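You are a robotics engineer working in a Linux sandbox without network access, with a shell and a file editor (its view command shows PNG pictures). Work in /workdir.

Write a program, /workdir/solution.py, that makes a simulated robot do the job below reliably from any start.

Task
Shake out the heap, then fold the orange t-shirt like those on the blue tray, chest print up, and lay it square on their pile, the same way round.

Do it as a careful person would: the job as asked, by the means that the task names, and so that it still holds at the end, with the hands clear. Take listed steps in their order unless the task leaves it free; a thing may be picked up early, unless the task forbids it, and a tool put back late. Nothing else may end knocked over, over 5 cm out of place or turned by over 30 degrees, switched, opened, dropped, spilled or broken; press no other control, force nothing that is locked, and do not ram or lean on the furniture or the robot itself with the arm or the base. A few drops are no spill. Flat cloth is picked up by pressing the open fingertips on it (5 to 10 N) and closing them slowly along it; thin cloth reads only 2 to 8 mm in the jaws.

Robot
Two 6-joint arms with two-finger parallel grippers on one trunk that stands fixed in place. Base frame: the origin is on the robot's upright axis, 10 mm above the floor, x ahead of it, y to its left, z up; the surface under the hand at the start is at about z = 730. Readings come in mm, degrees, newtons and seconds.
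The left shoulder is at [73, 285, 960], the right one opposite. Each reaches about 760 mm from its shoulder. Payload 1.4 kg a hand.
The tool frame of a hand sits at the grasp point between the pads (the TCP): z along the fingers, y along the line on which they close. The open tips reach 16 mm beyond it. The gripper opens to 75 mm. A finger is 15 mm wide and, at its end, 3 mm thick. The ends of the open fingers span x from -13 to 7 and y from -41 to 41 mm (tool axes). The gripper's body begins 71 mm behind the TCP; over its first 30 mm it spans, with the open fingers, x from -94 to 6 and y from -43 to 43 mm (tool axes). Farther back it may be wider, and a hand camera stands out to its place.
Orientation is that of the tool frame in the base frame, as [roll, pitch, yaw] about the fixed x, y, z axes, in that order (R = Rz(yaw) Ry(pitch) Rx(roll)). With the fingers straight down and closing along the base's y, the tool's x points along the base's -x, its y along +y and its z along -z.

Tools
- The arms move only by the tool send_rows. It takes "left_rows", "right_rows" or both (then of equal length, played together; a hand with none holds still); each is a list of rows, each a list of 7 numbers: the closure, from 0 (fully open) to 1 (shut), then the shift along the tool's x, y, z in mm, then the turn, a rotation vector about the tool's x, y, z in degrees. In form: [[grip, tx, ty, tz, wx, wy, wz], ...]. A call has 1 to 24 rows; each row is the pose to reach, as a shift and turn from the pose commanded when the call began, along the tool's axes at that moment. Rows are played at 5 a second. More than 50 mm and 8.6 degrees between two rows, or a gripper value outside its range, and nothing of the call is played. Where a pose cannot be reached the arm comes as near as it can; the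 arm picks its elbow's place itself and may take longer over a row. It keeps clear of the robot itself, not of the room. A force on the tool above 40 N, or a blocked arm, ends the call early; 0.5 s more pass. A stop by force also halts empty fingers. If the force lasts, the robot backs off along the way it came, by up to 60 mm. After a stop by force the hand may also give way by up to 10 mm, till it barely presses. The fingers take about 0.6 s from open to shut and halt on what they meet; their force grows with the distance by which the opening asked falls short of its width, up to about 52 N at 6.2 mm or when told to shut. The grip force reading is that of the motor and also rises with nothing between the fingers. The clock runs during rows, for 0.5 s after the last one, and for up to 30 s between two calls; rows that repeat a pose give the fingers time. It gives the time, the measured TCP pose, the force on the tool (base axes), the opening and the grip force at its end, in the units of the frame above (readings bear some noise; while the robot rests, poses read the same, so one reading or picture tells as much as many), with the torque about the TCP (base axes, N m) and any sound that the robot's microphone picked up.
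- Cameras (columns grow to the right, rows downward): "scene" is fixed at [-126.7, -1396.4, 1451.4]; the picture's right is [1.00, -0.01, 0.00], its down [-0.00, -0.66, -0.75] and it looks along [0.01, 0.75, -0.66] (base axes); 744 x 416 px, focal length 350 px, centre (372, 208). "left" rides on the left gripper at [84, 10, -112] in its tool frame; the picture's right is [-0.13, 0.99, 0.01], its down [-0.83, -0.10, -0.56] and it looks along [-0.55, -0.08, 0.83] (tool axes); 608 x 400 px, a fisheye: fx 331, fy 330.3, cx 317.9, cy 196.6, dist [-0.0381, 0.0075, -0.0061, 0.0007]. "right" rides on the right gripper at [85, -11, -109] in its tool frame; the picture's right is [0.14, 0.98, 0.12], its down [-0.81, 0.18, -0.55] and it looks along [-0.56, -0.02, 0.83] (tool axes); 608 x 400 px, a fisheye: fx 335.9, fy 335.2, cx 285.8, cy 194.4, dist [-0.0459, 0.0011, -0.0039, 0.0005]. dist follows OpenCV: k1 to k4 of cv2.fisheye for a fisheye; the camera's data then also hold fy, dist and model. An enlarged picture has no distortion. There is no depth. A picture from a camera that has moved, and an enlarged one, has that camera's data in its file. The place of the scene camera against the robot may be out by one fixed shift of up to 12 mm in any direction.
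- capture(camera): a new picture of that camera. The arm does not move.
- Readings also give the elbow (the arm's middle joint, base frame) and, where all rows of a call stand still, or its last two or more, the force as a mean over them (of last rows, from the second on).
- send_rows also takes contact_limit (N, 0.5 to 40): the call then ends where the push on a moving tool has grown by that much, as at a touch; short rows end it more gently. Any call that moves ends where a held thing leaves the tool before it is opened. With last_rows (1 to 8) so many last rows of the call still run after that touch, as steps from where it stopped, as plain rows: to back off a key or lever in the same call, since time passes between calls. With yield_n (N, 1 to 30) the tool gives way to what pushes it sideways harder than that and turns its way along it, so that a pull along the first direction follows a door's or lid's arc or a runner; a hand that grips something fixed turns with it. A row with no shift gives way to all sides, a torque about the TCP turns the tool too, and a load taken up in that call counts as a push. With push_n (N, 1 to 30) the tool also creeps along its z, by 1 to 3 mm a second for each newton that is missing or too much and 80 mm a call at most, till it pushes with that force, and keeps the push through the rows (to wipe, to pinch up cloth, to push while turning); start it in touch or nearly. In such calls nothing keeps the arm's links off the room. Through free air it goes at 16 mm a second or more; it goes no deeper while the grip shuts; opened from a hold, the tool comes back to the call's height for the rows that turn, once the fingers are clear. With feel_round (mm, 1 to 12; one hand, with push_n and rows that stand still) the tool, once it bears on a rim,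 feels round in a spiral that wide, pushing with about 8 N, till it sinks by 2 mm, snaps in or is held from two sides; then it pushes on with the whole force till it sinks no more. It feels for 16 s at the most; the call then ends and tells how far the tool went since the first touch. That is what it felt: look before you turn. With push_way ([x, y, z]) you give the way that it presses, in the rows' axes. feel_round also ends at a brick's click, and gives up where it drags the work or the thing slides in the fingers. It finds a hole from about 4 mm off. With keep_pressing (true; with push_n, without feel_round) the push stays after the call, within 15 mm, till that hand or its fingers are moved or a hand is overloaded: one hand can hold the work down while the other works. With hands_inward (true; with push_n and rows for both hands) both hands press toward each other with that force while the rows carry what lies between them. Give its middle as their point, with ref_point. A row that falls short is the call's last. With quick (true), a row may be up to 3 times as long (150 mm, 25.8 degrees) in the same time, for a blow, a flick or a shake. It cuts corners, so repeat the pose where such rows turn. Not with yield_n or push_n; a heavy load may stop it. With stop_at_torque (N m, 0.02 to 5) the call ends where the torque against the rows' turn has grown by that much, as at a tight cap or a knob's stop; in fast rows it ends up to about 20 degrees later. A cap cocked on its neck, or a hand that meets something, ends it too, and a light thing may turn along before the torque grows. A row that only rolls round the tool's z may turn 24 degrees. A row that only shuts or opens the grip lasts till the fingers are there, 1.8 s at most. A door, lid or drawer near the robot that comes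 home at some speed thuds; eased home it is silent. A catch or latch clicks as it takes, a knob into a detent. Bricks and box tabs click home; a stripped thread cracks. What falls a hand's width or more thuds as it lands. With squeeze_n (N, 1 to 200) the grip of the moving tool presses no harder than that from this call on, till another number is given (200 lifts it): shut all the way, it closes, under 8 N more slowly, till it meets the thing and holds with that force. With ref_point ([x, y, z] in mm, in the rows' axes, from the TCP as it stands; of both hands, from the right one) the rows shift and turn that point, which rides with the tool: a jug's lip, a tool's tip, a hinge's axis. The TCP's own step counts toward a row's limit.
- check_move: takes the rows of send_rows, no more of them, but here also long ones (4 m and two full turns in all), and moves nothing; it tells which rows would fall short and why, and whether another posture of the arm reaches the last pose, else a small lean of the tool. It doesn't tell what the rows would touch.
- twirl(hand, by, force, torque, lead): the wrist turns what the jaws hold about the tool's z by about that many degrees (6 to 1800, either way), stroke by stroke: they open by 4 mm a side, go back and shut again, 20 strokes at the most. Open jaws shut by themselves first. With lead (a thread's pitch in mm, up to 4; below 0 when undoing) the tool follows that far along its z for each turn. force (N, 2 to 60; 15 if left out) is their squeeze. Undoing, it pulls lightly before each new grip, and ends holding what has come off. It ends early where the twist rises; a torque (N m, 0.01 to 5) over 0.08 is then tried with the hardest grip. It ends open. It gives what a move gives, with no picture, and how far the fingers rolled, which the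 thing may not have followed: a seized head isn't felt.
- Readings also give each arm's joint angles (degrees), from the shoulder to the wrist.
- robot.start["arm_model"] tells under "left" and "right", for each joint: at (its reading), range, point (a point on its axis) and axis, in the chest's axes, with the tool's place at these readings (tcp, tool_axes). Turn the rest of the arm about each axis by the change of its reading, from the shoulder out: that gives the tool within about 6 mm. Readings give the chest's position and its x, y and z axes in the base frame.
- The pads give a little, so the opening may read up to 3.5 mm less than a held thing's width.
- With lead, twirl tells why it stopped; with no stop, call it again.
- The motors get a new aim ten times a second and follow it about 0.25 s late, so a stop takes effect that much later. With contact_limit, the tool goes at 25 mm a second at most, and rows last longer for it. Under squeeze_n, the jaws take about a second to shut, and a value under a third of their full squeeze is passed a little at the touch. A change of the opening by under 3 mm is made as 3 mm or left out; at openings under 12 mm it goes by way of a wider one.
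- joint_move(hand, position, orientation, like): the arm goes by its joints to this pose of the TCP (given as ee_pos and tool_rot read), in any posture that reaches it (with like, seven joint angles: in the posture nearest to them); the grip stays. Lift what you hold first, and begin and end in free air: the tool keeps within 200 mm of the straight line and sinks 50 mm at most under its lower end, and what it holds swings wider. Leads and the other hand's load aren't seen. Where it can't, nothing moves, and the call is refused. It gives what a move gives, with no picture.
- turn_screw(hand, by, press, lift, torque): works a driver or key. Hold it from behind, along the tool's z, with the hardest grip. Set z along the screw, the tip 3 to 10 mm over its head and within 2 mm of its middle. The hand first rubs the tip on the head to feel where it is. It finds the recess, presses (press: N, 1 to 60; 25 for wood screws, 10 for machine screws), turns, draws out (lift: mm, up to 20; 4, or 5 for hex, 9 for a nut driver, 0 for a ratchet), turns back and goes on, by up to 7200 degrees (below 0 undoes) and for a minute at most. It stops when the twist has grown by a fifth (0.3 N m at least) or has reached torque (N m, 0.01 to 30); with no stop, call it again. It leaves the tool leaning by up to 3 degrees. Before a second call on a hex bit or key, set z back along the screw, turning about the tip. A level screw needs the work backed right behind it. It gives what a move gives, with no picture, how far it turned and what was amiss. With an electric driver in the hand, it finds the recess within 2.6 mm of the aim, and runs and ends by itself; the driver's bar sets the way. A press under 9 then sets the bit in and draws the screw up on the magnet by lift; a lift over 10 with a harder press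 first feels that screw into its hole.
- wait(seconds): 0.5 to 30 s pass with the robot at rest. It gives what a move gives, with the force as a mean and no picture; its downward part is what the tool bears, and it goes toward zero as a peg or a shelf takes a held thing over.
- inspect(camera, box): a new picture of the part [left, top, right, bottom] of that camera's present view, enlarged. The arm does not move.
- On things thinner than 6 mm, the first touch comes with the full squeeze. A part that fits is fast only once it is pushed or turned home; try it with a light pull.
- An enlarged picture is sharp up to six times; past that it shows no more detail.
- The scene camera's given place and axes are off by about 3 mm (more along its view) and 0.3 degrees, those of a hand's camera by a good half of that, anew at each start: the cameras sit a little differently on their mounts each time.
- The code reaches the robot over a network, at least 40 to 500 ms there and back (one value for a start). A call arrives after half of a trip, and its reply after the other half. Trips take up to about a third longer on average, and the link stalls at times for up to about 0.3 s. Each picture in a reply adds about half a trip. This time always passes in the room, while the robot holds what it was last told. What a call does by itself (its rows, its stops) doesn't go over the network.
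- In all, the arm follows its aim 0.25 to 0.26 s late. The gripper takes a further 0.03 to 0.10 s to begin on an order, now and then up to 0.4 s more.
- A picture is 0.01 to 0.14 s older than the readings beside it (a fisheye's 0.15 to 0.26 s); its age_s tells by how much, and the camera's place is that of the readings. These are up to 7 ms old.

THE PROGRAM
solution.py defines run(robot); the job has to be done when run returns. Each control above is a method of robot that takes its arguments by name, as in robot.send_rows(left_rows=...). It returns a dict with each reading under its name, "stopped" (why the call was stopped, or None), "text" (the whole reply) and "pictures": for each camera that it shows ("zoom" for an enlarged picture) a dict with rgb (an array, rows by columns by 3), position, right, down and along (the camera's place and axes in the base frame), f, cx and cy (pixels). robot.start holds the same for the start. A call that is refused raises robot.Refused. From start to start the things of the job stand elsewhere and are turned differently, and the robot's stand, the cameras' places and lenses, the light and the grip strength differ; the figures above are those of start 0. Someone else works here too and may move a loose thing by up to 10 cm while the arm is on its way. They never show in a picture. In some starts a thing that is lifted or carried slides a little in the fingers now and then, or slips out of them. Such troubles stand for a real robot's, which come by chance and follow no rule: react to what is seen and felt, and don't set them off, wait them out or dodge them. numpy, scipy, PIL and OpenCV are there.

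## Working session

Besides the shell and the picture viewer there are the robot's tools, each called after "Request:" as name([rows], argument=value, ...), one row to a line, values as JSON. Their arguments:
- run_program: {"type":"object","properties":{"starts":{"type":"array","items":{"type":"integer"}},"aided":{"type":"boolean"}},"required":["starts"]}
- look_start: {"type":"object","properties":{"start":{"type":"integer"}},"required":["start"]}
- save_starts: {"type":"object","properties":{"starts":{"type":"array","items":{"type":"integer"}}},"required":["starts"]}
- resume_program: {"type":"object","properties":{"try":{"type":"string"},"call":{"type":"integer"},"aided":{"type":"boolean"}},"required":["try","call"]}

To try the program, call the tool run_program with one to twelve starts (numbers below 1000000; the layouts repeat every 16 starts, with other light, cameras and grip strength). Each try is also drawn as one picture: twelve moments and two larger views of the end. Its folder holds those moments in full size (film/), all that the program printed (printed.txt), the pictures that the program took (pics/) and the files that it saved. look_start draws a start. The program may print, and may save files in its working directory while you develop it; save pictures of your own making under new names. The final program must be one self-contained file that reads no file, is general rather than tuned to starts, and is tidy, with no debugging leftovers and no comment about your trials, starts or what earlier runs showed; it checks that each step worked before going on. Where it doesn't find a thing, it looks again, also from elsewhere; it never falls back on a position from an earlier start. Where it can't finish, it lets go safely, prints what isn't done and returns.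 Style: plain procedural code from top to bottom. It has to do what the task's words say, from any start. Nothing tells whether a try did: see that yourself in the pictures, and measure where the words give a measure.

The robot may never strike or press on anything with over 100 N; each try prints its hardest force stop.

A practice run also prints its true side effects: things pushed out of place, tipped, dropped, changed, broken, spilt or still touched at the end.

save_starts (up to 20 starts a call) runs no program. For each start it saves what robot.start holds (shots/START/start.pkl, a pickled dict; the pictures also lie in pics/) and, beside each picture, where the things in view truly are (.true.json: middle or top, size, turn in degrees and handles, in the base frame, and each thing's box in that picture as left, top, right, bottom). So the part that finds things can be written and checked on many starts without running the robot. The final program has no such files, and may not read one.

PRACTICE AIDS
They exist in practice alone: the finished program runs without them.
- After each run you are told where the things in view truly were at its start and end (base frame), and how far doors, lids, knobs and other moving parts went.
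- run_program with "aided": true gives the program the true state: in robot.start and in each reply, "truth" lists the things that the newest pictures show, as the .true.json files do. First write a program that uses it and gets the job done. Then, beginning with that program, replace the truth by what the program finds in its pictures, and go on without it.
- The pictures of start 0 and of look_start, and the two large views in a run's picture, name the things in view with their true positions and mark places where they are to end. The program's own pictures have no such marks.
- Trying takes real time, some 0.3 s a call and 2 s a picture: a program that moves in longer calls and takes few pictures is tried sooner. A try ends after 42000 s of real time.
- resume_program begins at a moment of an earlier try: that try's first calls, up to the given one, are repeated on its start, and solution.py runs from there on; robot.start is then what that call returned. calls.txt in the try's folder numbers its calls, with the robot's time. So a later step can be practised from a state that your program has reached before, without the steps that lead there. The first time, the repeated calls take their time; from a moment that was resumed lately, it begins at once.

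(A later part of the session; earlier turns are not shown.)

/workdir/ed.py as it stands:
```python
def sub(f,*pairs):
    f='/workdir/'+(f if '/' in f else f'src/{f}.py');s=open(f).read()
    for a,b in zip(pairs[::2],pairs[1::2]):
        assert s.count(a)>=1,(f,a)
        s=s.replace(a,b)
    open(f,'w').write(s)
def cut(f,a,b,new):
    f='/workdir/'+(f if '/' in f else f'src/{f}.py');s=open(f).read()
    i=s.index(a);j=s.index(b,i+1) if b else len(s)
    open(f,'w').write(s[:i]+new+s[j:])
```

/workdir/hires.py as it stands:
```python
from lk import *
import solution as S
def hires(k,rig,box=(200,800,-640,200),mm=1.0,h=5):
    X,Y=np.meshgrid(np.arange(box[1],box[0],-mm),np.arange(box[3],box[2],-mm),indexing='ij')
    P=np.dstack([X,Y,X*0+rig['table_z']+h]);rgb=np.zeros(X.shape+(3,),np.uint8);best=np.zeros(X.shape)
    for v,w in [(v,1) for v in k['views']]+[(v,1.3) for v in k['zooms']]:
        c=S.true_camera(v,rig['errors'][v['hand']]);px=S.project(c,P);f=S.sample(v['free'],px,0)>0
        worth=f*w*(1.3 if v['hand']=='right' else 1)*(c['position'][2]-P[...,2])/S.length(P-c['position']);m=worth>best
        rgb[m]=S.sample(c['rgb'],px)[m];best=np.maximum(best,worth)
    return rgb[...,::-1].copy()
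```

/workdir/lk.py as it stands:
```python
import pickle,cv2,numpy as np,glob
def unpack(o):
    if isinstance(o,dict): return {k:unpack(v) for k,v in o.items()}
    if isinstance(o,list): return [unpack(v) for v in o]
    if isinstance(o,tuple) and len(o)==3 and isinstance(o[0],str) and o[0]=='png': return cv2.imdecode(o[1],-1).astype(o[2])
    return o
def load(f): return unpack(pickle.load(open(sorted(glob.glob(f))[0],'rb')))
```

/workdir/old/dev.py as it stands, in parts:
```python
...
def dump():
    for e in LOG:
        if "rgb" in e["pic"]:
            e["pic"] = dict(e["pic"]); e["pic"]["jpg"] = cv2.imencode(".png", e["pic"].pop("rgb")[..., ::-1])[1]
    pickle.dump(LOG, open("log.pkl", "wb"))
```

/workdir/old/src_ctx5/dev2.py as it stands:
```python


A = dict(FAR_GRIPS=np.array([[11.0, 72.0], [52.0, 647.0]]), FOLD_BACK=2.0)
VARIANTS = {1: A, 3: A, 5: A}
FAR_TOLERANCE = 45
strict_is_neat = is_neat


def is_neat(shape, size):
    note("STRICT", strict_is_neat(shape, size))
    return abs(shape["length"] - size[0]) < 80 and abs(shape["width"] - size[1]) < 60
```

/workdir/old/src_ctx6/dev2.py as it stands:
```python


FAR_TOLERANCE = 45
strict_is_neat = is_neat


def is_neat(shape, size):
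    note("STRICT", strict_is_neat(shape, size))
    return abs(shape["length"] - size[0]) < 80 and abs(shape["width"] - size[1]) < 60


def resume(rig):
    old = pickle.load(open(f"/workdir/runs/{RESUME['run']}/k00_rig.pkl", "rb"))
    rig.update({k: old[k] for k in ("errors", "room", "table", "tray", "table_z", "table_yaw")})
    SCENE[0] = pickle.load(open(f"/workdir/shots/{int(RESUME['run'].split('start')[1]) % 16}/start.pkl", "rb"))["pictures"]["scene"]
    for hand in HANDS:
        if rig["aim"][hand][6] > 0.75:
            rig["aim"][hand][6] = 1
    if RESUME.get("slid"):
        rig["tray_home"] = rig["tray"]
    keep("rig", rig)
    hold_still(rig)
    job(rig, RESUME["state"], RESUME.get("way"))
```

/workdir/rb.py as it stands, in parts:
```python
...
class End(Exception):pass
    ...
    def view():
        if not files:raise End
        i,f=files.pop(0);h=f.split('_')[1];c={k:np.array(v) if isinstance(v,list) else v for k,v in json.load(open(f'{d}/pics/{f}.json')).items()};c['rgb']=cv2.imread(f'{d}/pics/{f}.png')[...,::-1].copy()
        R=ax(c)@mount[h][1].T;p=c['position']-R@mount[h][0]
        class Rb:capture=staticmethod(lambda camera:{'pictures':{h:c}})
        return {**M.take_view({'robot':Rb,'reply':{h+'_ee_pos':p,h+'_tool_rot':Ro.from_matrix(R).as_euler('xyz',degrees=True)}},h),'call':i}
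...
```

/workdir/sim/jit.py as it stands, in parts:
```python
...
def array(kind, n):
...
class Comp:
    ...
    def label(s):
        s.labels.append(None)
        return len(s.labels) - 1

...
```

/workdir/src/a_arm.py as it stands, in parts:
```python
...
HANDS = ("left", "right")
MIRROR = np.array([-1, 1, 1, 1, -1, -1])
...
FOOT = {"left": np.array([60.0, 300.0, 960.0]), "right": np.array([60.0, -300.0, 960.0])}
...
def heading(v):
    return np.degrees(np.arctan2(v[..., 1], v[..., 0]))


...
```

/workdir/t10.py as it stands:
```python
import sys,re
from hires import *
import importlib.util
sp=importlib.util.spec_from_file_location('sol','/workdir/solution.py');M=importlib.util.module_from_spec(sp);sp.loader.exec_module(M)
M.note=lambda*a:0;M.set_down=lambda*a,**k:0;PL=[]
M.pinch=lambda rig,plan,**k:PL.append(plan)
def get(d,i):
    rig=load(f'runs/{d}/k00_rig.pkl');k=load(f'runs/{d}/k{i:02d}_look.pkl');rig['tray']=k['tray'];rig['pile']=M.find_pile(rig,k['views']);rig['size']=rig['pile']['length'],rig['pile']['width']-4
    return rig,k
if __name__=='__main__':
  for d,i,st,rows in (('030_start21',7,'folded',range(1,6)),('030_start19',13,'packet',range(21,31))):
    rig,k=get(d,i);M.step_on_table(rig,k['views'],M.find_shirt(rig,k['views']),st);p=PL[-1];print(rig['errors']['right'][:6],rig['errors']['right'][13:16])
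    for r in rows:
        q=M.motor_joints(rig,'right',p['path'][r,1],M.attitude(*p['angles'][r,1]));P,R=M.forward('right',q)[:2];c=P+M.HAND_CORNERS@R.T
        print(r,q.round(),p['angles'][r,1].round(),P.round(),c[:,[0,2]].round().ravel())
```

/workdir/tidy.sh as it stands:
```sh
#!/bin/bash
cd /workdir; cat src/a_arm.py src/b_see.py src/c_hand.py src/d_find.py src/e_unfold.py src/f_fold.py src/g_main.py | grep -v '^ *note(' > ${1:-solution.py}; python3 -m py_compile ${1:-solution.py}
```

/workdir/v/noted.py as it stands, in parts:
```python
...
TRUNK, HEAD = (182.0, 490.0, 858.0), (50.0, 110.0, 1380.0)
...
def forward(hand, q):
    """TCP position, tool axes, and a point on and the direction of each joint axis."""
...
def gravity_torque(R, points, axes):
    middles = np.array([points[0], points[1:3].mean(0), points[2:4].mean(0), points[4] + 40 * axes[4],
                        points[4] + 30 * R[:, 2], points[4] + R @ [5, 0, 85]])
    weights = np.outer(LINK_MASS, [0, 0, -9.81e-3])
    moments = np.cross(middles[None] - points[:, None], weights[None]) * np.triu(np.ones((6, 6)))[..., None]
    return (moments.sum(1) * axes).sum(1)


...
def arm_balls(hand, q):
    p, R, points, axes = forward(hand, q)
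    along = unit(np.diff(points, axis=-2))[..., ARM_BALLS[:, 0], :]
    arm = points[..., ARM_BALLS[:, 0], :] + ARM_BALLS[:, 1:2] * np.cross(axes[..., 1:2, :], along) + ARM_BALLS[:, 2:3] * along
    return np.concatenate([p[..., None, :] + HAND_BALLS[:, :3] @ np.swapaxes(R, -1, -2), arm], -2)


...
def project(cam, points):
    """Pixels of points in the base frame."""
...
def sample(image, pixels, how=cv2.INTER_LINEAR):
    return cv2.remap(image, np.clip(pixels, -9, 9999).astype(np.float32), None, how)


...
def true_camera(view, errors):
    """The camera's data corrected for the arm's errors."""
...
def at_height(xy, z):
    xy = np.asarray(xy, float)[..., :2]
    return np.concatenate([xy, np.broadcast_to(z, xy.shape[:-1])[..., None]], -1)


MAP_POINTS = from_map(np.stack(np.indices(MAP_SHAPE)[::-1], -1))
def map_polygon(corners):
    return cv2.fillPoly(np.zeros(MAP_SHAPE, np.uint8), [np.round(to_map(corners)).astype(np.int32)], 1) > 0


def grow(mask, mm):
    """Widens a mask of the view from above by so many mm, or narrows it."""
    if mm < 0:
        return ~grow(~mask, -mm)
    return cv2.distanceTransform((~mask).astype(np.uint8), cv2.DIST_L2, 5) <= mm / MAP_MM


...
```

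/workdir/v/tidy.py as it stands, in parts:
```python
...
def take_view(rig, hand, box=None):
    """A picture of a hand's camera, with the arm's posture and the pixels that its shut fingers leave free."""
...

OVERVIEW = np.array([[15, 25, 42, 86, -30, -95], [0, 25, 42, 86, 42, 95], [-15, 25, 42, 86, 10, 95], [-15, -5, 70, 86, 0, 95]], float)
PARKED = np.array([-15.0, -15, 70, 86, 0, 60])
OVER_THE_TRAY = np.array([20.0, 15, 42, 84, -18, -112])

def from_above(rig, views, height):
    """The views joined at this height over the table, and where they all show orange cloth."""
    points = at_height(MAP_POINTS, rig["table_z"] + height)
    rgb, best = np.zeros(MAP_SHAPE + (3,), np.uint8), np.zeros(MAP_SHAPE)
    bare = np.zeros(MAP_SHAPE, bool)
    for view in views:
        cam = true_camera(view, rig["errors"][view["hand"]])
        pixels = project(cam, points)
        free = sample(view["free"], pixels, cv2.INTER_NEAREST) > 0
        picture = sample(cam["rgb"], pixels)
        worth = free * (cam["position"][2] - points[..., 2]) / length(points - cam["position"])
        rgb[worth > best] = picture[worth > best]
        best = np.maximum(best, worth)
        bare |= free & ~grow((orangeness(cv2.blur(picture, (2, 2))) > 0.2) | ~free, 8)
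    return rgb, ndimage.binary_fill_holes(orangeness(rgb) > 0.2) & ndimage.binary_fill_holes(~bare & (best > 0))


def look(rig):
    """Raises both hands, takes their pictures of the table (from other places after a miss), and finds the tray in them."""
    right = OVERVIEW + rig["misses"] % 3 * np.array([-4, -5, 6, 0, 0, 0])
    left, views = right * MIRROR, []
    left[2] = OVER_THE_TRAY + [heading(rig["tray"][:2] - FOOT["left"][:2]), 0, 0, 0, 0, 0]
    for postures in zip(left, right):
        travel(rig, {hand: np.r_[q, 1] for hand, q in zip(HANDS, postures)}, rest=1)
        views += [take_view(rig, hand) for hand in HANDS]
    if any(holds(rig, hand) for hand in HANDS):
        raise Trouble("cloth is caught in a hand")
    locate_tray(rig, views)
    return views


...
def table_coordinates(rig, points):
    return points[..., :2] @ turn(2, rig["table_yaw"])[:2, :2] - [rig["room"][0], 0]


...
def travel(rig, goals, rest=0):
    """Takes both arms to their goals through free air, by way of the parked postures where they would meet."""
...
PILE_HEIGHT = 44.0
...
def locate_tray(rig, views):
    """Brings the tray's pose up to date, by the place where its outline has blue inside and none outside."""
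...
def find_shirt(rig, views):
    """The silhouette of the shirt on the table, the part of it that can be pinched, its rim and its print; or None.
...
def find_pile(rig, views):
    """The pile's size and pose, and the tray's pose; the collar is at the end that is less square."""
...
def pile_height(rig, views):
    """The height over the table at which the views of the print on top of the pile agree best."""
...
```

```bash
cd /workdir && export OMP_NUM_THREADS=1 && cat > t45.py <<'E'
from t10 import *
import pickle,itertools
G=pickle.load(open('v/cov.pkl','rb'))
np.set_printoptions(precision=1,suppress=True,linewidth=200)
def seen(rig,v,h,q=None):
    if q is not None:
        q=q*(M.MIRROR if v['hand']=='left' else 1);v={**v,'q':q,'torque':M.gravity_torque(*M.forward(v['hand'],q)[1:])}
    c=M.true_camera(v,rig['errors'][v['hand']])
    return M.sample(v['free'],M.project(c,M.at_height(M.MAP_POINTS[::2,::2],rig['table_z']+h)),0)>0,c['position']
Q=np.array([[15,-15,80,70,30,60],[0,-15,80,70,42,60],[0,-15,80,86,42,30],[0,-15,80,86,-15,0],[0,-15,80,80,0,0],[0,-15,80,76,20,30],[-5,-15,80,80,25,30]],float)
def head(q):
    x,y,z=M.arm_balls('right',q).T
    return (np.max([x-M.HEAD[0],np.abs(y)-M.HEAD[1],M.HEAD[2]-z],0)-M.BALL_RADII).min(),(np.max([x-M.TRUNK[0],np.abs(y)-M.TRUNK[1],z-M.TRUNK[2]],0)-M.BALL_RADII)[3:].min()
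for q in list(Q)+list(M.OVERVIEW)+[M.PARKED]:print(q,np.round(head(q)),seen(G[0][1],G[0][2][1],7,q)[1])
left=np.zeros(len(Q));wide=left.copy()
for d,rig,V in G:
    W=(M.grow(M.map_polygon(rig['table']),-5)&(M.MAP_POINTS[...,0]<880))[::2,::2];o=[]
    for h in(7,42):
        B=W&~np.any([seen(rig,v,h)[0] for v in V],0);o.append(B.sum()*4)
        if B.any():
            r=[B&~np.any([seen(rig,v,h,q)[0] for v in V[:2]],0) for q in Q];left+=[x.sum()*4 for x in r]
            L,n=M.ndimage.label(B);o.append([(int((L==i).sum()*4),*M.MAP_POINTS[::2,::2][L==i].mean(0).round().astype(int).tolist()) for i in range(1,n+1) if (L==i).sum()>3])
    if len(o)>2:print(d[5:],*o)
print(left)
E
python t45.py; cat src/dev2.py
```

```text
[ 15. -15.  80.  70.  30.  60.] [100.  77.] [ 181.7 -135.9 1277.2]
[  0. -15.  80.  70.  42.  60.] [103.  77.] [ 202.  -174.5 1296.7]
[  0. -15.  80.  86.  42.  30.] [102.  77.] [ 153.1 -209.  1255.3]
[  0. -15.  80.  86. -15.   0.] [103.  77.] [ 162.8 -310.1 1196.8]
[  0. -15.  80.  80.   0.   0.] [103.  77.] [ 181.9 -294.8 1191. ]
[  0. -15.  80.  76.  20.  30.] [103.  77.] [ 194.2 -215.4 1219.9]
[ -5. -15.  80.  80.  25.  30.] [97. 77.] [ 186.7 -223.  1227.9]
[ 15.  25.  42.  86. -30. -95.] [73. 84.] [ 458.1 -333.5 1298.6]
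[ 0. 25. 42. 86. 42. 95.] [103.  84.] [ 430.4 -161.8 1321.8]
[-15.  25.  42.  86.  10.  95.] [133.  84.] [ 484.3 -268.6 1252.4]
[-15.  -5.  70.  86.   0.  95.] [98. 81.] [ 358.5 -245.  1265.6]
[-15. -15.  70.  86.   0.  60.] [84. 77.] [ 241.1 -229.4 1259.1]
033_start30 108 [(108, 472, -620)] 636 [(636, 461, -611)]
033_start32 916 [(156, 736, -4), (324, 650, 264), (432, 517, 661)] 2592 [(1220, 635, 250), (404, 611, -262), (952, 506, 654)]
033_start41 0 192 [(48, 645, 264), (68, 521, 619)]
033_start46 0 120 [(120, 503, -625)]
033_start51 0 4 []
034_start50 76 [(76, 521, 640)] 292 [(292, 506, 632)]
034_start53 0 4 []
034_start58 0 8 []
034_start67 4 [] 312 [(304, 511, 627)]
035_start71 0 4 []
035_start77 0 104 [(104, 507, 609)]
035_start78 52 [(52, 495, -626)] 1056 [(68, 663, 238), (532, 577, -259), (452, 487, -617)]
043_start80 644 [(644, 491, 654)] 1148 [(1148, 478, 647)]
043_start82 324 [(176, 591, -261), (120, 529, 642)] 2104 [(1412, 587, -250), (360, 654, 262), (332, 514, 636)]
043_start85 0 44 [(44, 548, -638)]
043_start86 0 476 [(476, 623, -215)]
043_start87 0 32 [(32, 521, -636)]
044_start102 252 [(244, 586, -243)] 1068 [(1068, 599, -237)]
044_start104 0 456 [(372, 631, -212), (76, 523, 640)]
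044_start106 0 72 [(72, 519, -621)]
044_start93 0 20 []
044_start94 2640 [(272, 677, 279), (2360, 615, -236)] 4204 [(848, 653, 260), (3040, 608, -226), (316, 497, -620)]
044_start95 0 204 [(204, 526, 615)]
044_start96 132 [(20, 568, 672), (96, 513, 664)] 552 [(552, 519, 658)]
[3416. 2672. 4616. 1452. 4092. 1764.  416.]


plain_next_step, plain_run, plain_survey, plain_job = next_step, run, survey, job


def next_step(rig, state, steps_left):
    if out_of_time():
        look(rig)
        return "askew"
    NOW[0] = state
    note("STATE", state, rig["tray_home"], "calls", rig["robot"].calls)
    try:
        return plain_next_step(rig, state, steps_left if REDO else 0)
    except Trouble as t:
        note("TROUBLE", t)
        raise


def survey(rig):
    if rig["robot"].start["clock"] < 1:
        plain_survey(rig)
        return keep("rig", rig)
    old = pickle.load(open(f"/workdir/runs/{RESUME['run']}/k00_rig.pkl", "rb"))
    rig.update({k: old[k] for k in ("errors", "room", "table", "tray", "table_z", "table_yaw")})
    SCENE[0] = pickle.load(open(f"/workdir/shots/{int(RESUME['run'].split('start')[1]) % 16}/start.pkl", "rb"))["pictures"]["scene"]
    for hand in HANDS:
        if rig["aim"][hand][6] > 0.75:
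            rig["aim"][hand][6] = 1
    if RESUME.get("slid"):
        rig["tray_home"] = rig["tray"]
    if "pile" in RESUME:
        rig["pile"] = find_pile(rig, saved_look(rig, RESUME["pile"]))
        rig["size"] = rig["pile"]["length"], rig["pile"]["width"] - SPREAD
    rig.update(RESUME.get("rig", {}))
    keep("rig", rig)


def saved_look(rig, name):
    k = unpack(pickle.load(open("/workdir/runs/" + name + "_look.pkl", "rb")))
    rig["tray"] = k["tray"]
    return k["views"]


def job(rig):
    if rig["robot"].start["clock"] < 1:
        state = plain_job(rig)
    elif "op" in RESUME:
        state = RESUME["op"](rig, saved_look(rig, RESUME["sight"]))
        NOW[0] = "smoothed"
        look(rig)
    else:
        state = plain_job(rig, RESUME["state"])
    note("END", state)
    return state


def run(robot):
    SCENE.append(robot.start["pictures"].get("scene"))
    plain_run(Spy(robot))


def unpack(o):
    if isinstance(o, dict):
        return {k: unpack(v) for k, v in o.items()}
    if isinstance(o, list):
        return [unpack(v) for v in o]
    if isinstance(o, tuple) and len(o) == 3 and isinstance(o[0], str) and o[0] == "png":
        return cv2.imdecode(o[1], -1).astype(o[2])
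    return o
```

```bash
cd /workdir && cat src/f_fold.py
```

```text
# ---------------------------------------------------------------- folding

# Friction of cloth on the table, and how far a shirt that is drawn along by its hem drifts toward the robot.
FRICTION, DRIFT = 0.5, 9.0
# The y where both hands reach the collar, and the tray's radius of gyration.
COLLAR_Y, TRAY_GYRATION = -340.0, 200.0
# How far from the fold the left and the right hand take the folded shirt, and the least opening with all its layers in the jaws.
BITES, ALL_LAYERS = np.array([38.0, 34.0]), 4.9
# The way to the pile: shares of the turn and of the height, then distance beyond the place of release and share of the shirt's length.
LIFT = np.array([[0, 0, 0.02, 0.08, 0.19, 0.34, 0.52, 0.7, 0.85, 0.95], [0, 0.12, 0.34, 0.58, 0.8, 0.95, 1, 1, 1, 1]])
TRAIL = ((125, 1.17), (155, 1.17), (196, 1.17), (250, 1.18), (285, 1.18), (270, 1.03), (225, 0.76), (158, 0.53), (86, 0.33), (26, 0.17), (0, 0.05))
# The collar end lags in the swing, so the hands aim this far to the right of it, and with this turn.
LEAD = (14.0, -2.5)
# Turn, tilt and side of the left and the right hand at four stations of that way.
FLIP = np.array([[0, 42, -12, -6, 3, -12], [0, 35, 15, 0, -8, 15], [0, 35, 65, 10, -8, 70], [5, 35, 40, 35, 20, 55]])
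# A smoothing stroke on the pile: distance from its middle, height, outward pull and push.
STROKE = np.array([[76, 45, 0, 0], [76, 12, 0, 0], [76, -2, 0, 2], [87, -2, 1, 2.5], [99, -2, 2, 2.5], [109, -2, 2, 2], [113, 12, 0, 0], [109, 45, 0, 0]])


def carry(rig, path, ridges, leans=0.0, strokes=0, sweeps=(0.0, 0.0), stiffness=0.0, **how):
    """Pinches the cloth with both hands at the path's first row and lets go so many strokes before its last."""
    plan = plan_carry(rig, HANDS, path, ridges, leans, sweeps=sweeps, stiffness=stiffness)
    pinch(rig, plan, **how)
    set_down(rig, plan, strokes=strokes)


def stroked(path, way, distance):
    """The path with two more rows, on which the opened fingers stroke the pinched edge flat."""
    return np.vstack([path, [path[-1] + at_height(share * distance * direction(way), rise) for share, rise in ((0.5, 0), (1, 4))]])


def fold_near_side(rig, sight, pose, line):
    """Turns the near sleeve and hem corner over onto the shirt's back, about a line so far from its middle at the shoulder and the hem."""
    candidates = np.array([spot_on_shirt(sight, pose, SLEEVE_GRIP - shift * np.array([0.8, 0.6])) for shift in range(0, 90, 8)])
    sleeve = candidates[np.argmax(np.minimum(table_coordinates(rig, candidates)[:, 0], 24) + np.minimum(candidates[:, 0], TRUNK[0] + 50))]
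    grips = unplaced(pose, np.array([spot_on_shirt(sight, pose, HEM_GRIP), sleeve]))
    lines = np.interp(grips[:, 1], FAR_GRIPS[:, 1], line + [13, 8])
    radii = grips[:, 0] - lines
    path = [at_height(placed(pose, grips), rig["table_z"] + 3)]
    for out, rise in ((0.93, 0.2), (0.75, 0.5), (0.45, 0.8), (0.1, 0.97), (-0.2, 0.92), (-0.5, 0.72), (-0.75, 0.45), (-0.92, 0.2), (-1, 0)):
        xy = placed(pose, np.c_[lines + out * radii + 8 * (1 - out), grips[:, 1] + [5, 0]])
        path.append(at_height(xy, rig["table_z"] + np.array([16, 22]) + rise * (radii - 15)))
    path = stroked(np.array(path), pose[2] - 90, 40)
    carry(rig, path, pose[2], np.linspace(0, 30, len(path))[:, None, None] * direction(pose[2] - 90), 2, opening=44)


def near_side_grips(strip):
    """Spots at the hem and at the shoulder on the near side of the lengthwise folded shirt."""
    return placed(strip["pose"], np.c_[strip["sides"][1, [-3, 2]] - 18, [strip["length"] - 40, 85]])


def pull_nearer(rig, strip):
    """Draws the lengthwise folded shirt by its near side to the table's near right corner."""
    spots = at_height(near_side_grips(strip), rig["table_z"] + 4)
    hem = on_table(rig, 372 - rig["room"][0], min(35, left_end(rig) - 45), 14)
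    shoulder = hem - (length(spots[0] - spots[1]) + 4) * at_height(direction(82), 0)
    shoulder[0] += max(25 - table_coordinates(rig, shoulder)[0], 0)
    path = route(spots, (spots + up(12), 20), (np.array([hem, shoulder]), 55))
    carry(rig, path, heading(path[:, :1] - path[:, 1:]), stiffness=0.1, opening=46)


def fold_in_half(rig, strip, wanted):
    """Lifts the hem, draws the shirt along till its collar is within both hands' reach, and lays the hem on the shoulders.
    A shirt that lies slack is folded shorter, since it will hang out on its way to the pile."""
    pose, free = strip["pose"], strip["length"] - 30
    spots = at_height(placed(pose, np.c_[strip["sides"][::-1, -1] + [-24, 24], [free, free]]), rig["table_z"] + 4)
    ahead = at_height(direction(pose[2]), 0)
    goal = COLLAR_Y - spots[:, 1].mean()
    lying = free + FRICTION * 280 - np.sqrt((FRICTION * 280) ** 2 + 280 ** 2 + 2 * FRICTION * 280 * free)
    slack = HEM[1] - 14 - strip["length"]
    top = goal - (2 * wanted - 1.7 * slack - 8 - free) + lying + FRICTION * lying * np.arccosh(1 + 280 / (FRICTION * lying))
    radius = (free - 90) / 2
    way = list(route((0, 0, 0), (np.array([0, 0, 25]), 30), (np.array([0.3 * top, 0, 150]), 65), (np.array([top, 0, 280]), 50)))
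    way += [(top, 0, 280), ((top + goal + radius) / 2, DRIFT / 2, 280)]
    way += [(goal + radius * (1 - out), DRIFT, 24 + rise * (radius - 24))
            for out, rise in ((0, 0.95), (0.2, 0.88), (0.45, 0.7), (0.68, 0.48), (0.86, 0.26), (0.97, 0.08), (1, 0))]
    path = stroked(spots + (np.array(way) @ turn(2, pose[2]).T)[:, None], pose[2] + 180, 45)
    carry(rig, path, pose[2] + 90, -np.linspace(7, 30, len(path))[:, None, None] * ahead[:2], 2, 25 * ahead, 0.1, opening=60)


def push_tray(rig, cost):
    """Pushes the tray by its left or right rim, with the shut left hand, to the pose of least cost."""
    pushes = []
    for side, ahead, slant in itertools.product((1, -1), range(-160, 161, 10), range(-16, 17, 4)):
        contact, way = np.array([side * (rig["room"][10] / 2 + 4), ahead]), slant - 90 * side
        yaws = rig["tray"][2] + np.degrees(contact[::-1] @ direction(way - 90) / TRAY_GYRATION ** 2) * np.arange(0, 180, 6)
        steps = 6 * direction(yaws + way)
        poses = np.c_[rig["tray"][:2] + np.cumsum(steps, 0) - steps[0], yaws, np.ones(len(yaws))]
        path = np.vstack([placed(poses[:1], contact + [side * 24, 0]), placed(poses, contact)])
        fine = (np.abs(length(path - FOOT["left"][:2]) - 430) < 188) & (table_coordinates(rig, path)[..., 1] < rig["room"][3] - 8)
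        costs = np.where(np.cumprod(fine)[1:], cost(poses) + 0.1 * abs(slant), np.inf)
        last = np.argmin(costs)
        pushes.append((costs[last], path[:last + 2], np.r_[yaws[0], yaws[:last + 1]] - 90 * side, poses[2 * last // 3]))
    _, path, ways, on_its_way = min(pushes, key=lambda push: push[0])
    plan = plan_carry(rig, ["left"], at_height(path, rig["table_z"] + 2), ways[:, None] + 90, 15 * direction(ways)[:, None])
    approach(rig, plan, 1)
    follow(rig, plan, [1, 2, 3, 4, 4], forces=up([0, 0, 0, -1, -1]))
    rig["tray"], rows = on_its_way, [*range(5, len(path) + 4), -5, -5, -5]
    follow(rig, plan, rows, forces=at_height(7 * direction(np.r_[ways[1:], [ways[-1]] * 3]) * np.minimum(np.arange(len(rows)) / 3, 1)[:, None], -1)[:, None])
    follow(rig, plan, slice(-5, None), shifts=at_height(-12 * direction(ways[-1]), 0))


def tray_shift(poses, home):
    """How far the tray is from a pose, in mm; a degree counts as two."""
    return length((poses - home) * [1, 1, 2, 0])


def pile_strain(rig, poses):
    """By how much the pile is too far for the right hand or too near the trunk (mm), and too much turned for the left wrist (two for a degree)."""
    pose = pile_pose(rig)
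    spots = placed(poses, unplaced(rig["tray"], placed(pose, [[105, 35], [-80, rig["size"][0] - 15]])))
    twist = wrap(heading(spots[..., 1, :] - FOOT["left"][:2]) + 180 - pose[2] - poses[..., 2] + rig["tray"][2])
    return np.maximum([reach(rig, "right", spots[..., 0, :]) - 698, TRUNK[0] + 80 - spots[..., 1, 0], 2 * (twist - 20)], 0).sum(0)


def shift_tray(rig, lack):
    """Pushes the tray just so far as is needed, and remembers where it stood."""
    if rig["tray_home"] is None:
        rig["tray_home"] = rig["tray"]
    push_tray(rig, lambda poses: lack(poses) + 0.1 * tray_shift(poses, rig["tray_home"]))


def put_tray_back(rig):
    """Pushes the tray back to where it stood; tells whether it is there."""
    for tries_left in range(5, -1, -1):
        if rig["tray_home"] is None:
            return True
        try:
            look(rig)
            if tray_shift(rig["tray"], rig["tray_home"]) < 42 - 6 * tries_left:
                rig["tray_home"] = None
            elif tries_left:
                push_tray(rig, lambda poses: tray_shift(poses, rig["tray_home"]))
        except Trouble as trouble:
            print(trouble)
            let_go_safely(rig)
    return rig["tray_home"] is None


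def plan_way_to_pile(rig, packet, bites):
    """The plan that hangs the folded shirt by its fold, turns its front away from the robot, swings it out and lays it down collar first."""
    pile, across, hang = rig["pile"], np.array([77.0, -77.0]), packet["length"] + 31 - 0.8 * bites.mean()
    spots = at_height(placed(packet["pose"], np.c_[across, packet["length"] - bites]), rig["table_z"] + 5)
    aim = np.r_[placed(pile["pose"], [LEAD[0], 0])[0], pile["pose"][2] + LEAD[1], 1]
    end = hang - 16 + (pile["length"] - packet["length"]) / 2
    trail = [at_height(placed(aim, np.c_[-across - [10, -4], [end - ahead] * 2]), rig["table_z"] + PILE_HEIGHT + rise * hang) for ahead, rise in TRAIL]
    path = swing(spots, at_height(trail[0], spots[0, 2]), LIFT[0]) + up(LIFT[1] * (trail[0] - spots)[0, 2])
    path = stroked(np.vstack([path, trail]), aim[2] + np.array([-12, 12]), np.clip(trail[-1][:, 0].min() - TRUNK[0] - 53, 10, 45))
    turns, tilts, sides = np.array([np.interp(range(len(path)), [0, 6, 14, 20], column) for column in FLIP.T]).reshape(2, 3, -1).transpose(1, 2, 0)
    ridges = np.unwrap(heading(path[:, 1] - path[:, 0]), period=360)[:, None] + turns
    leans = tilts[..., None] * direction(ridges) + sides[..., None] * direction(ridges + 90)
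    return plan_carry(rig, HANDS, path, ridges, leans, sweeps=25 * direction(ridges[0] + 90), stiffness=0.2, either_way=False)


def lay_on_pile(rig, packet):
    """Takes the folded shirt, with a second, deeper bite if the first has missed its inner layers, and lays it on the pile."""
    plan = plan_way_to_pile(rig, packet, BITES)
    pinch(rig, plan, opening=58, force=9)
    if min(rig["reply"][hand + "_grip_width"] for hand in HANDS) < ALL_LAYERS:
        follow(rig, plan, [4, 4, 3, 2, 1, 0], 0.55)
        plan = plan_way_to_pile(rig, packet, BITES + 10)
        pinch(rig, plan, opening=58, force=9)
    set_down(rig, plan, strokes=2)


def smooth(rig, offset):
    """Strokes the shirt, whose collar lies so far beside the pile's, from its middle to both sides, at four places along it."""
    pose, stations = pile_pose(rig), np.linspace([62, 100], rig["pile"]["length"] - 35, 4)
    out, height, pull, press = np.tile(STROKE, (len(stations), 1)).T
    down = np.repeat(stations, len(STROKE), 0)
    spots = np.stack([np.outer(out, [-1, 1]) + np.clip(0.8 * offset, -25, 20) * (1 - down / 400), down], -1)
    outward = direction(pose[2] + np.array([-90, 90]))
    path = at_height(placed(pose, spots), rig["table_z"] + PILE_HEIGHT + height[:, None])
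    plan = plan_carry(rig, HANDS, path, heading(path - FEET), -25 * outward, grip_firmness=0.06)
    approach(rig, plan, 1)
    follow(rig, plan, slice(1, None), forces=np.pad(at_height(pull[:, None, None] * outward, -press[:, None]), [(3, 4), (0, 0), (0, 0)]))
```

```bash
cd /workdir && export OMP_NUM_THREADS=1 && grep -n "^Q_M" src/a_arm.py && python - <<'E'
from ed import *
sub('c_hand','''OVERVIEW = np.array([[15, 25, 42, 86, -30, -95], [0, 25, 42, 86, 42, 95], [-15, 25, 42, 86, 10, 95], [-15, -5, 70, 86, 0, 95]], float)
''','''OVERVIEW = np.array([[15, 25, 42, 86, -30, -95], [0, 25, 42, 86, 42, 95], [-15, 25, 42, 86, 10, 95], [-15, -5, 70, 86, 0, 95]], float)
INTO_THE_GAPS = np.array([-5.0, -15, 80, 80, 25, 30])
''','''def look(rig):
    """Raises both hands, takes their pictures of the table (from other places after a miss), and finds the tray in them."""
    right = OVERVIEW + rig["misses"] % 3 * np.array([-4, -5, 6, 0, 0, 0])
    left, views = right * MIRROR, []
    left[2] = OVER_THE_TRAY + [heading(rig["tray"][:2] - FOOT["left"][:2]), 0, 0, 0, 0, 0]
    for postures in zip(left, right):
        travel(rig, {hand: np.r_[q, 1] for hand, q in zip(HANDS, postures)}, rest=1)
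        views += [take_view(rig, hand) for hand in HANDS]
''','''def views_from(rig, left, right):
    travel(rig, {"left": np.r_[left, 1], "right": np.r_[right, 1]}, rest=1)
    return [take_view(rig, hand) for hand in HANDS]


def look(rig):
    """Raises both hands, takes their pictures of the table (from other places after a miss), and finds the tray in them.
    Where the pictures leave a gap within reach, it takes two more."""
    right = OVERVIEW + rig["misses"] % 3 * np.array([-4, -5, 6, 0, 0, 0])
    left = right * MIRROR
    left[2] = OVER_THE_TRAY + [heading(rig["tray"][:2] - FOOT["left"][:2]), 0, 0, 0, 0, 0]
    views = [view for postures in zip(left, right) for view in views_from(rig, *postures)]
    unseen = map_polygon(rig["table"]) & ~from_above(rig, views, PILE_HEIGHT)[0].any(-1)
    if (table_coordinates(rig, MAP_POINTS[unseen])[:, 0] < 620).sum() > 100:
        views += views_from(rig, INTO_THE_GAPS * MIRROR, INTO_THE_GAPS)
''')
E
./tidy.sh v/tidy.py && cat > t46.py <<'E'
import importlib.util,glob,os,time
from hires import *
sp=importlib.util.spec_from_file_location('sol','/workdir/v/tidy.py');M=importlib.util.module_from_spec(sp);sp.loader.exec_module(M)
o=[]
for d in sorted(glob.glob('runs/03[345]_start*')+glob.glob('runs/04[34]_start*')):
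    if not os.path.exists(d+'/k01_look.pkl'):continue
    rig=load(d+'/k00_rig.pkl');views=load(d+'/k01_look.pkl')['views'];t=time.time()
    unseen = M.map_polygon(rig["table"]) & ~M.from_above(rig, views, M.PILE_HEIGHT)[0].any(-1)
    o.append(f"{d.split('start')[1]}:{(M.table_coordinates(rig, M.MAP_POINTS[unseen])[:, 0] < 620).sum()}")
print(*o,time.time()-t)
E
python t46.py; cat build.sh; head -3 runs/044_start94/calls.txt
cp v/tidy.py solution.py; cat >> solution.py <<'E'


import pickle


def job(rig):
    views = look(rig)
    print("views", len(views))
    pickle.dump(({k: v for k, v in rig.items() if k not in ("robot", "reply")}, views), open("gap.pkl", "wb"))
    return "heap"
E
```

```text
20:Q_MIN = np.array([-140.0, -88.0, 25.0, -88.0, -88.0, -118.0])
21:Q_MAX = np.array([140.0, 118.0, 165.0, 88.0, 88.0, 118.0])
30:816 32:2908 34:0 36:0 40:0 41:299 42:0 43:0 44:0 46:217 49:4 51:32 50:378 52:0 53:36 54:0 55:0 56:0 58:28 60:0 61:0 62:0 63:0 67:442 68:0 69:0 70:0 71:36 72:0 73:0 74:0 76:0 77:172 78:1278 79:0 80:1346 81:0 82:2288 83:0 84:0 85:108 86:518 87:65 88:0 89:1 90:0 91:0 100:0 102:1111 104:565 106:139 92:0 93:95 94:4494 95:314 96:729 97:32 98:0 99:0 0.28258609771728516
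#!/bin/bash
# build.sh parts... -> solution.py
cd /workdir; cat "$@" > solution.py; python3 -m py_compile solution.py
1 0.8 s joint_move
2 1.5 s joint_move
3 3.5 s send_rows
```

Request:
resume_program(try="044_start94", call=1)

```text
start 94: the program ran to its end; ended at 40 s after 47 calls; force stops 0; side effects: none; picture: runs/047_start94/film.png
truly, at the start (base frame, mm): orange t-shirt middle [407.0, -334.0, 788.0], its own corners (two of the hem, then the upper outer ends) [[433.0, -441.0, 759.0], [405.0, -335.0, 751.0], [466.0, -229.0, 751.0], [357.0, -420.0, 751.0]], the middle of its top edge [444.0, -218.0, 771.0], 13% lying open; folded orange t-shirt middle [523.0, 366.0, 782.0]; folded orange t-shirt middle [517.0, 361.0, 763.0]; shirt tray middle [523.0, 362.0, 756.0], turned -98.0 degrees
truly, at the end (base frame, mm): orange t-shirt middle [407.0, -334.0, 788.0], its own corners (two of the hem, then the upper outer ends) [[433.0, -441.0, 759.0], [405.0, -335.0, 751.0], [466.0, -229.0, 751.0], [357.0, -420.0, 751.0]], the middle of its top edge [444.0, -218.0, 771.0], 13% lying open
views 10
Not done: the shirt is not folded and laid on the pile.
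```

```bash
cd /workdir && cp old/tidy_a.py solution.py && ls runs | tail -2
```

```text
044_start99
047_start94
```

```bash
cd /workdir && export OMP_NUM_THREADS=1 && cat > t47.py <<'E'
import importlib.util,pickle
from hires import *
sp=importlib.util.spec_from_file_location('sol','/workdir/v/tidy.py');M=importlib.util.module_from_spec(sp);sp.loader.exec_module(M)
rig,V=pickle.load(open('runs/047_start94/gap.pkl','rb'))
for v in (V[:8],V):
    p=M.find_pile(rig,v);s=M.find_shirt(rig,v);rig['pile']=p
    print(p['pose'].round(1),round(p['length'],1),round(p['width'],1),s['shirt'].sum(),s['adrift'],M.pile_height(rig,v),(M.map_polygon(rig["table"]) & ~M.from_above(rig, v, 7.)[0].any(-1)&(M.MAP_POINTS[...,0]<880)).sum())
    M.locate_tray(rig,v);print(rig['tray'])
a=np.hstack([M.from_above(rig,v,7.)[0] for v in (V[:8],V)])
b=np.hstack([cv2.resize(v['cam']['rgb'],(740,487)) for v in V[8:]])
cv2.imwrite('v/c.jpg',np.vstack([a,b])[...,::-1])
E
python t47.py
```

```text
[682.2 346.9 173.9   1. ] 336.7 272.4 11589 False 39.0 2611
[521.0861594  360.72591363  -7.44739163   1.        ]
[675.6 348.  174.    1. ] 330.1 272.3 11364 False 39.0 0
[521.0861594  360.72591363  -7.44739163   1.        ]
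```

View /workdir/v/c.jpg

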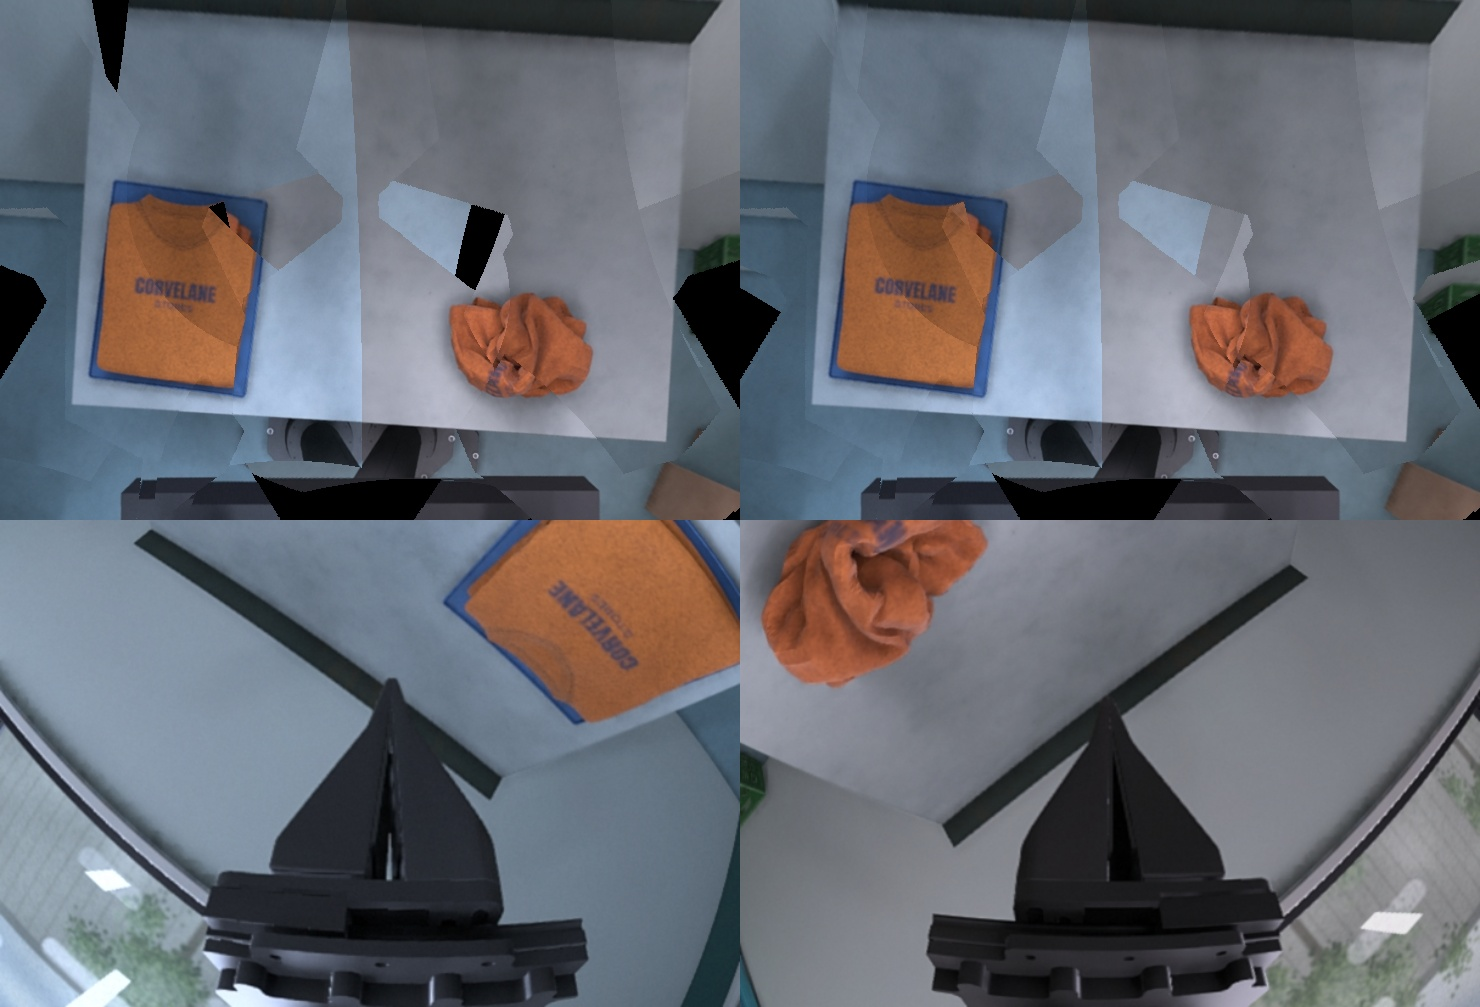

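```bash
cd /workdir && export OMP_NUM_THREADS=1 && python - <<'E'
from ed import *
sub('c_hand','''        picture = sample(cam["rgb"], pixels)
''','''        if view.get("only_for_gaps"):
            free &= best == 0
        picture = sample(cam["rgb"], pixels)
''','''        views += views_from(rig, INTO_THE_GAPS * MIRROR, INTO_THE_GAPS)
''','''        views += [{**view, "only_for_gaps": True} for view in views_from(rig, INTO_THE_GAPS * MIRROR, INTO_THE_GAPS)]
''')
E
./tidy.sh v/tidy.py && sed -i "s/^for v in (V\[:8\],V):/for v in V[8:]:v['only_for_gaps']=True\nfor v in (V[:8],V):/" t47.py && python t47.py && cat > t48.py <<'E'
import importlib.util,pickle
from hires import *
sp=importlib.util.spec_from_file_location('sol','/workdir/v/tidy.py');M=importlib.util.module_from_spec(sp);sp.loader.exec_module(M)
for n in [92,93,94,95,96,97,98,99,100,102,104,106,101,103,105,*range(107,116)]:
    s=pickle.load(open(f'shots/{n}/start.pkl','rb'))
    class R:
        def capture(self,camera):return s
    rig={'robot':R(),'reply':s};seen=np.zeros(M.MAP_SHAPE,bool)
    for h in M.HANDS:
        v=M.take_view(rig,h);Q=M.OVERVIEW*(M.MIRROR if h=='left' else 1)
        if h=='left':Q[2]=M.OVER_THE_TRAY+[8,0,0,0,0,0]
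        for q in Q:
            w={**v,'q':q,'torque':M.gravity_torque(*M.forward(h,q)[1:])}
            seen|=M.sample(v['free'],M.project(M.true_camera(w,M.ARM_GUESS),M.at_height(M.MAP_POINTS,800.)),0)>0
    P=M.MAP_POINTS;print(n,(~seen&(P[...,0]>250)&(P[...,0]<860)&(abs(P[...,1])<450)).sum(),(~seen&(P[...,0]>250)&(P[...,0]<860)&(abs(P[...,1])<630)).sum(),end=' | ')
E
python t48.py; echo; ./tidy.sh; diff old/tidy_a.py solution.py
```

```text
[682.2 346.9 173.9   1. ] 336.7 272.4 11589 False 39.0 2611
[521.0861594  360.72591363  -7.44739163   1.        ]
[682.2 346.9 173.9   1. ] 336.6 272.4 11589 False 39.0 0
[521.0861594  360.72591363  -7.44739163   1.        ]
92 0 264 | 93 0 551 | 94 2075 3845 | 95 0 673 | 96 0 16 | 97 0 248 | 98 0 453 | 99 0 117 | 100 0 208 | 102 1508 1594 | 104 747 1236 | 106 393 664 | 101 1038 1203 | 103 0 583 | 105 0 893 | 107 0 0 | 108 0 29 | 109 0 0 | 110 46 299 | 111 1462 1557 | 112 0 0 | 113 0 0 | 114 0 580 | 115 2911 3334 | 
536a537
> INTO_THE_GAPS = np.array([-5.0, -15, 80, 80, 25, 30])
549a551,552
>         if view.get("only_for_gaps"):
>             free &= best == 0
557a561,565
> def views_from(rig, left, right):
>     travel(rig, {"left": np.r_[left, 1], "right": np.r_[right, 1]}, rest=1)
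>     return [take_view(rig, hand) for hand in HANDS]
> 
> 
559c567,568
<     """Raises both hands, takes their pictures of the table (from other places after a miss), and finds the tray in them."""
---
>     """Raises both hands, takes their pictures of the table (from other places after a miss), and finds the tray in them.
>     Where the pictures leave a gap within reach, it takes two more."""
561c570
<     left, views = right * MIRROR, []
---
>     left = right * MIRROR
563,565c572,575
<     for postures in zip(left, right):
<         travel(rig, {hand: np.r_[q, 1] for hand, q in zip(HANDS, postures)}, rest=1)
<         views += [take_view(rig, hand) for hand in HANDS]
---
>     views = [view for postures in zip(left, right) for view in views_from(rig, *postures)]
>     unseen = map_polygon(rig["table"]) & ~from_above(rig, views, PILE_HEIGHT)[0].any(-1)
>     if (table_coordinates(rig, MAP_POINTS[unseen])[:, 0] < 620).sum() > 100:
>         views += [{**view, "only_for_gaps": True} for view in views_from(rig, INTO_THE_GAPS * MIRROR, INTO_THE_GAPS)]
```

Request:
run_program(starts=[101,111,115])

```text
start 101: the program ran to its end; ended at 811 s after 408 calls; force stops 0; side effects: none; picture: runs/048_start101/film.png
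truly, at the start (base frame, mm): orange t-shirt middle [385.0, -303.0, 770.0], its own corners (two of the hem, then the upper outer ends) [[320.0, -363.0, 732.0], [351.0, -338.0, 732.0], [438.0, -392.0, 732.0], [382.0, -371.0, 732.0]], the middle of its top edge [446.0, -245.0, 773.0], 12% lying open; folded orange t-shirt middle [512.0, 331.0, 763.0]; folded orange t-shirt middle [508.0, 324.0, 744.0]; shirt tray middle [513.0, 327.0, 737.0], turned -80.0 degrees
truly, at the end (base frame, mm): orange t-shirt middle [489.0, 324.0, 779.0], its own corners (two of the hem, then the upper outer ends) [[620.0, 461.0, 776.0], [636.0, 322.0, 779.0], [550.0, 395.0, 780.0], [566.0, 348.0, 778.0]], the middle of its top edge [660.0, 366.0, 776.0], 28% lying open
The shirt is folded and lies on the pile.

start 111: the program ran to its end; ended at 463 s after 301 calls; force stops 0; side effects: none; picture: runs/048_start111/film.png
truly, at the start (base frame, mm): orange t-shirt middle [431.0, -268.0, 784.0], its own corners (two of the hem, then the upper outer ends) [[488.0, -355.0, 754.0], [405.0, -245.0, 786.0], [549.0, -369.0, 754.0], [372.0, -372.0, 747.0]], the middle of its top edge [463.0, -182.0, 749.0], 13% lying open; folded orange t-shirt middle [475.0, 361.0, 778.0]; folded orange t-shirt middle [467.0, 357.0, 759.0]; shirt tray middle [473.0, 357.0, 752.0], turned -108.0 degrees
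truly, at the end (base frame, mm): orange t-shirt middle [462.0, 374.0, 794.0], its own corners (two of the hem, then the upper outer ends) [[634.0, 422.0, 787.0], [574.0, 258.0, 792.0], [550.0, 385.0, 796.0], [539.0, 342.0, 792.0]], the middle of its top edge [627.0, 333.0, 790.0], 28% lying open; folded orange t-shirt middle [482.0, 363.0, 775.0]; folded orange t-shirt middle [475.0, 359.0, 758.0]; shirt tray middle [482.0, 358.0, 752.0], turned -111.0 degrees
The shirt is folded and lies on the pile.

start 115: the program ran to its end; ended at 1732 s after 860 calls; force stops 0; side effects: none; picture: runs/048_start115/film.png
truly, at the start (base frame, mm): orange t-shirt middle [482.0, -255.0, 774.0], its own corners (two of the hem, then the upper outer ends) [[535.0, -164.0, 733.0], [521.0, -200.0, 733.0], [372.0, -214.0, 733.0], [468.0, -172.0, 732.0]], the middle of its top edge [465.0, -318.0, 756.0], 13% lying open; folded orange t-shirt middle [478.0, 383.0, 763.0]; folded orange t-shirt middle [474.0, 376.0, 744.0]; shirt tray middle [479.0, 379.0, 737.0], turned -79.0 degrees
truly, at the end (base frame, mm): orange t-shirt middle [451.0, 372.0, 780.0], its own corners (two of the hem, then the upper outer ends) [[550.0, 515.0, 769.0], [588.0, 331.0, 778.0], [513.0, 433.0, 783.0], [523.0, 354.0, 777.0]], the middle of its top edge [623.0, 411.0, 775.0], 29% lying open
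The shirt is folded and lies on the pile.
```

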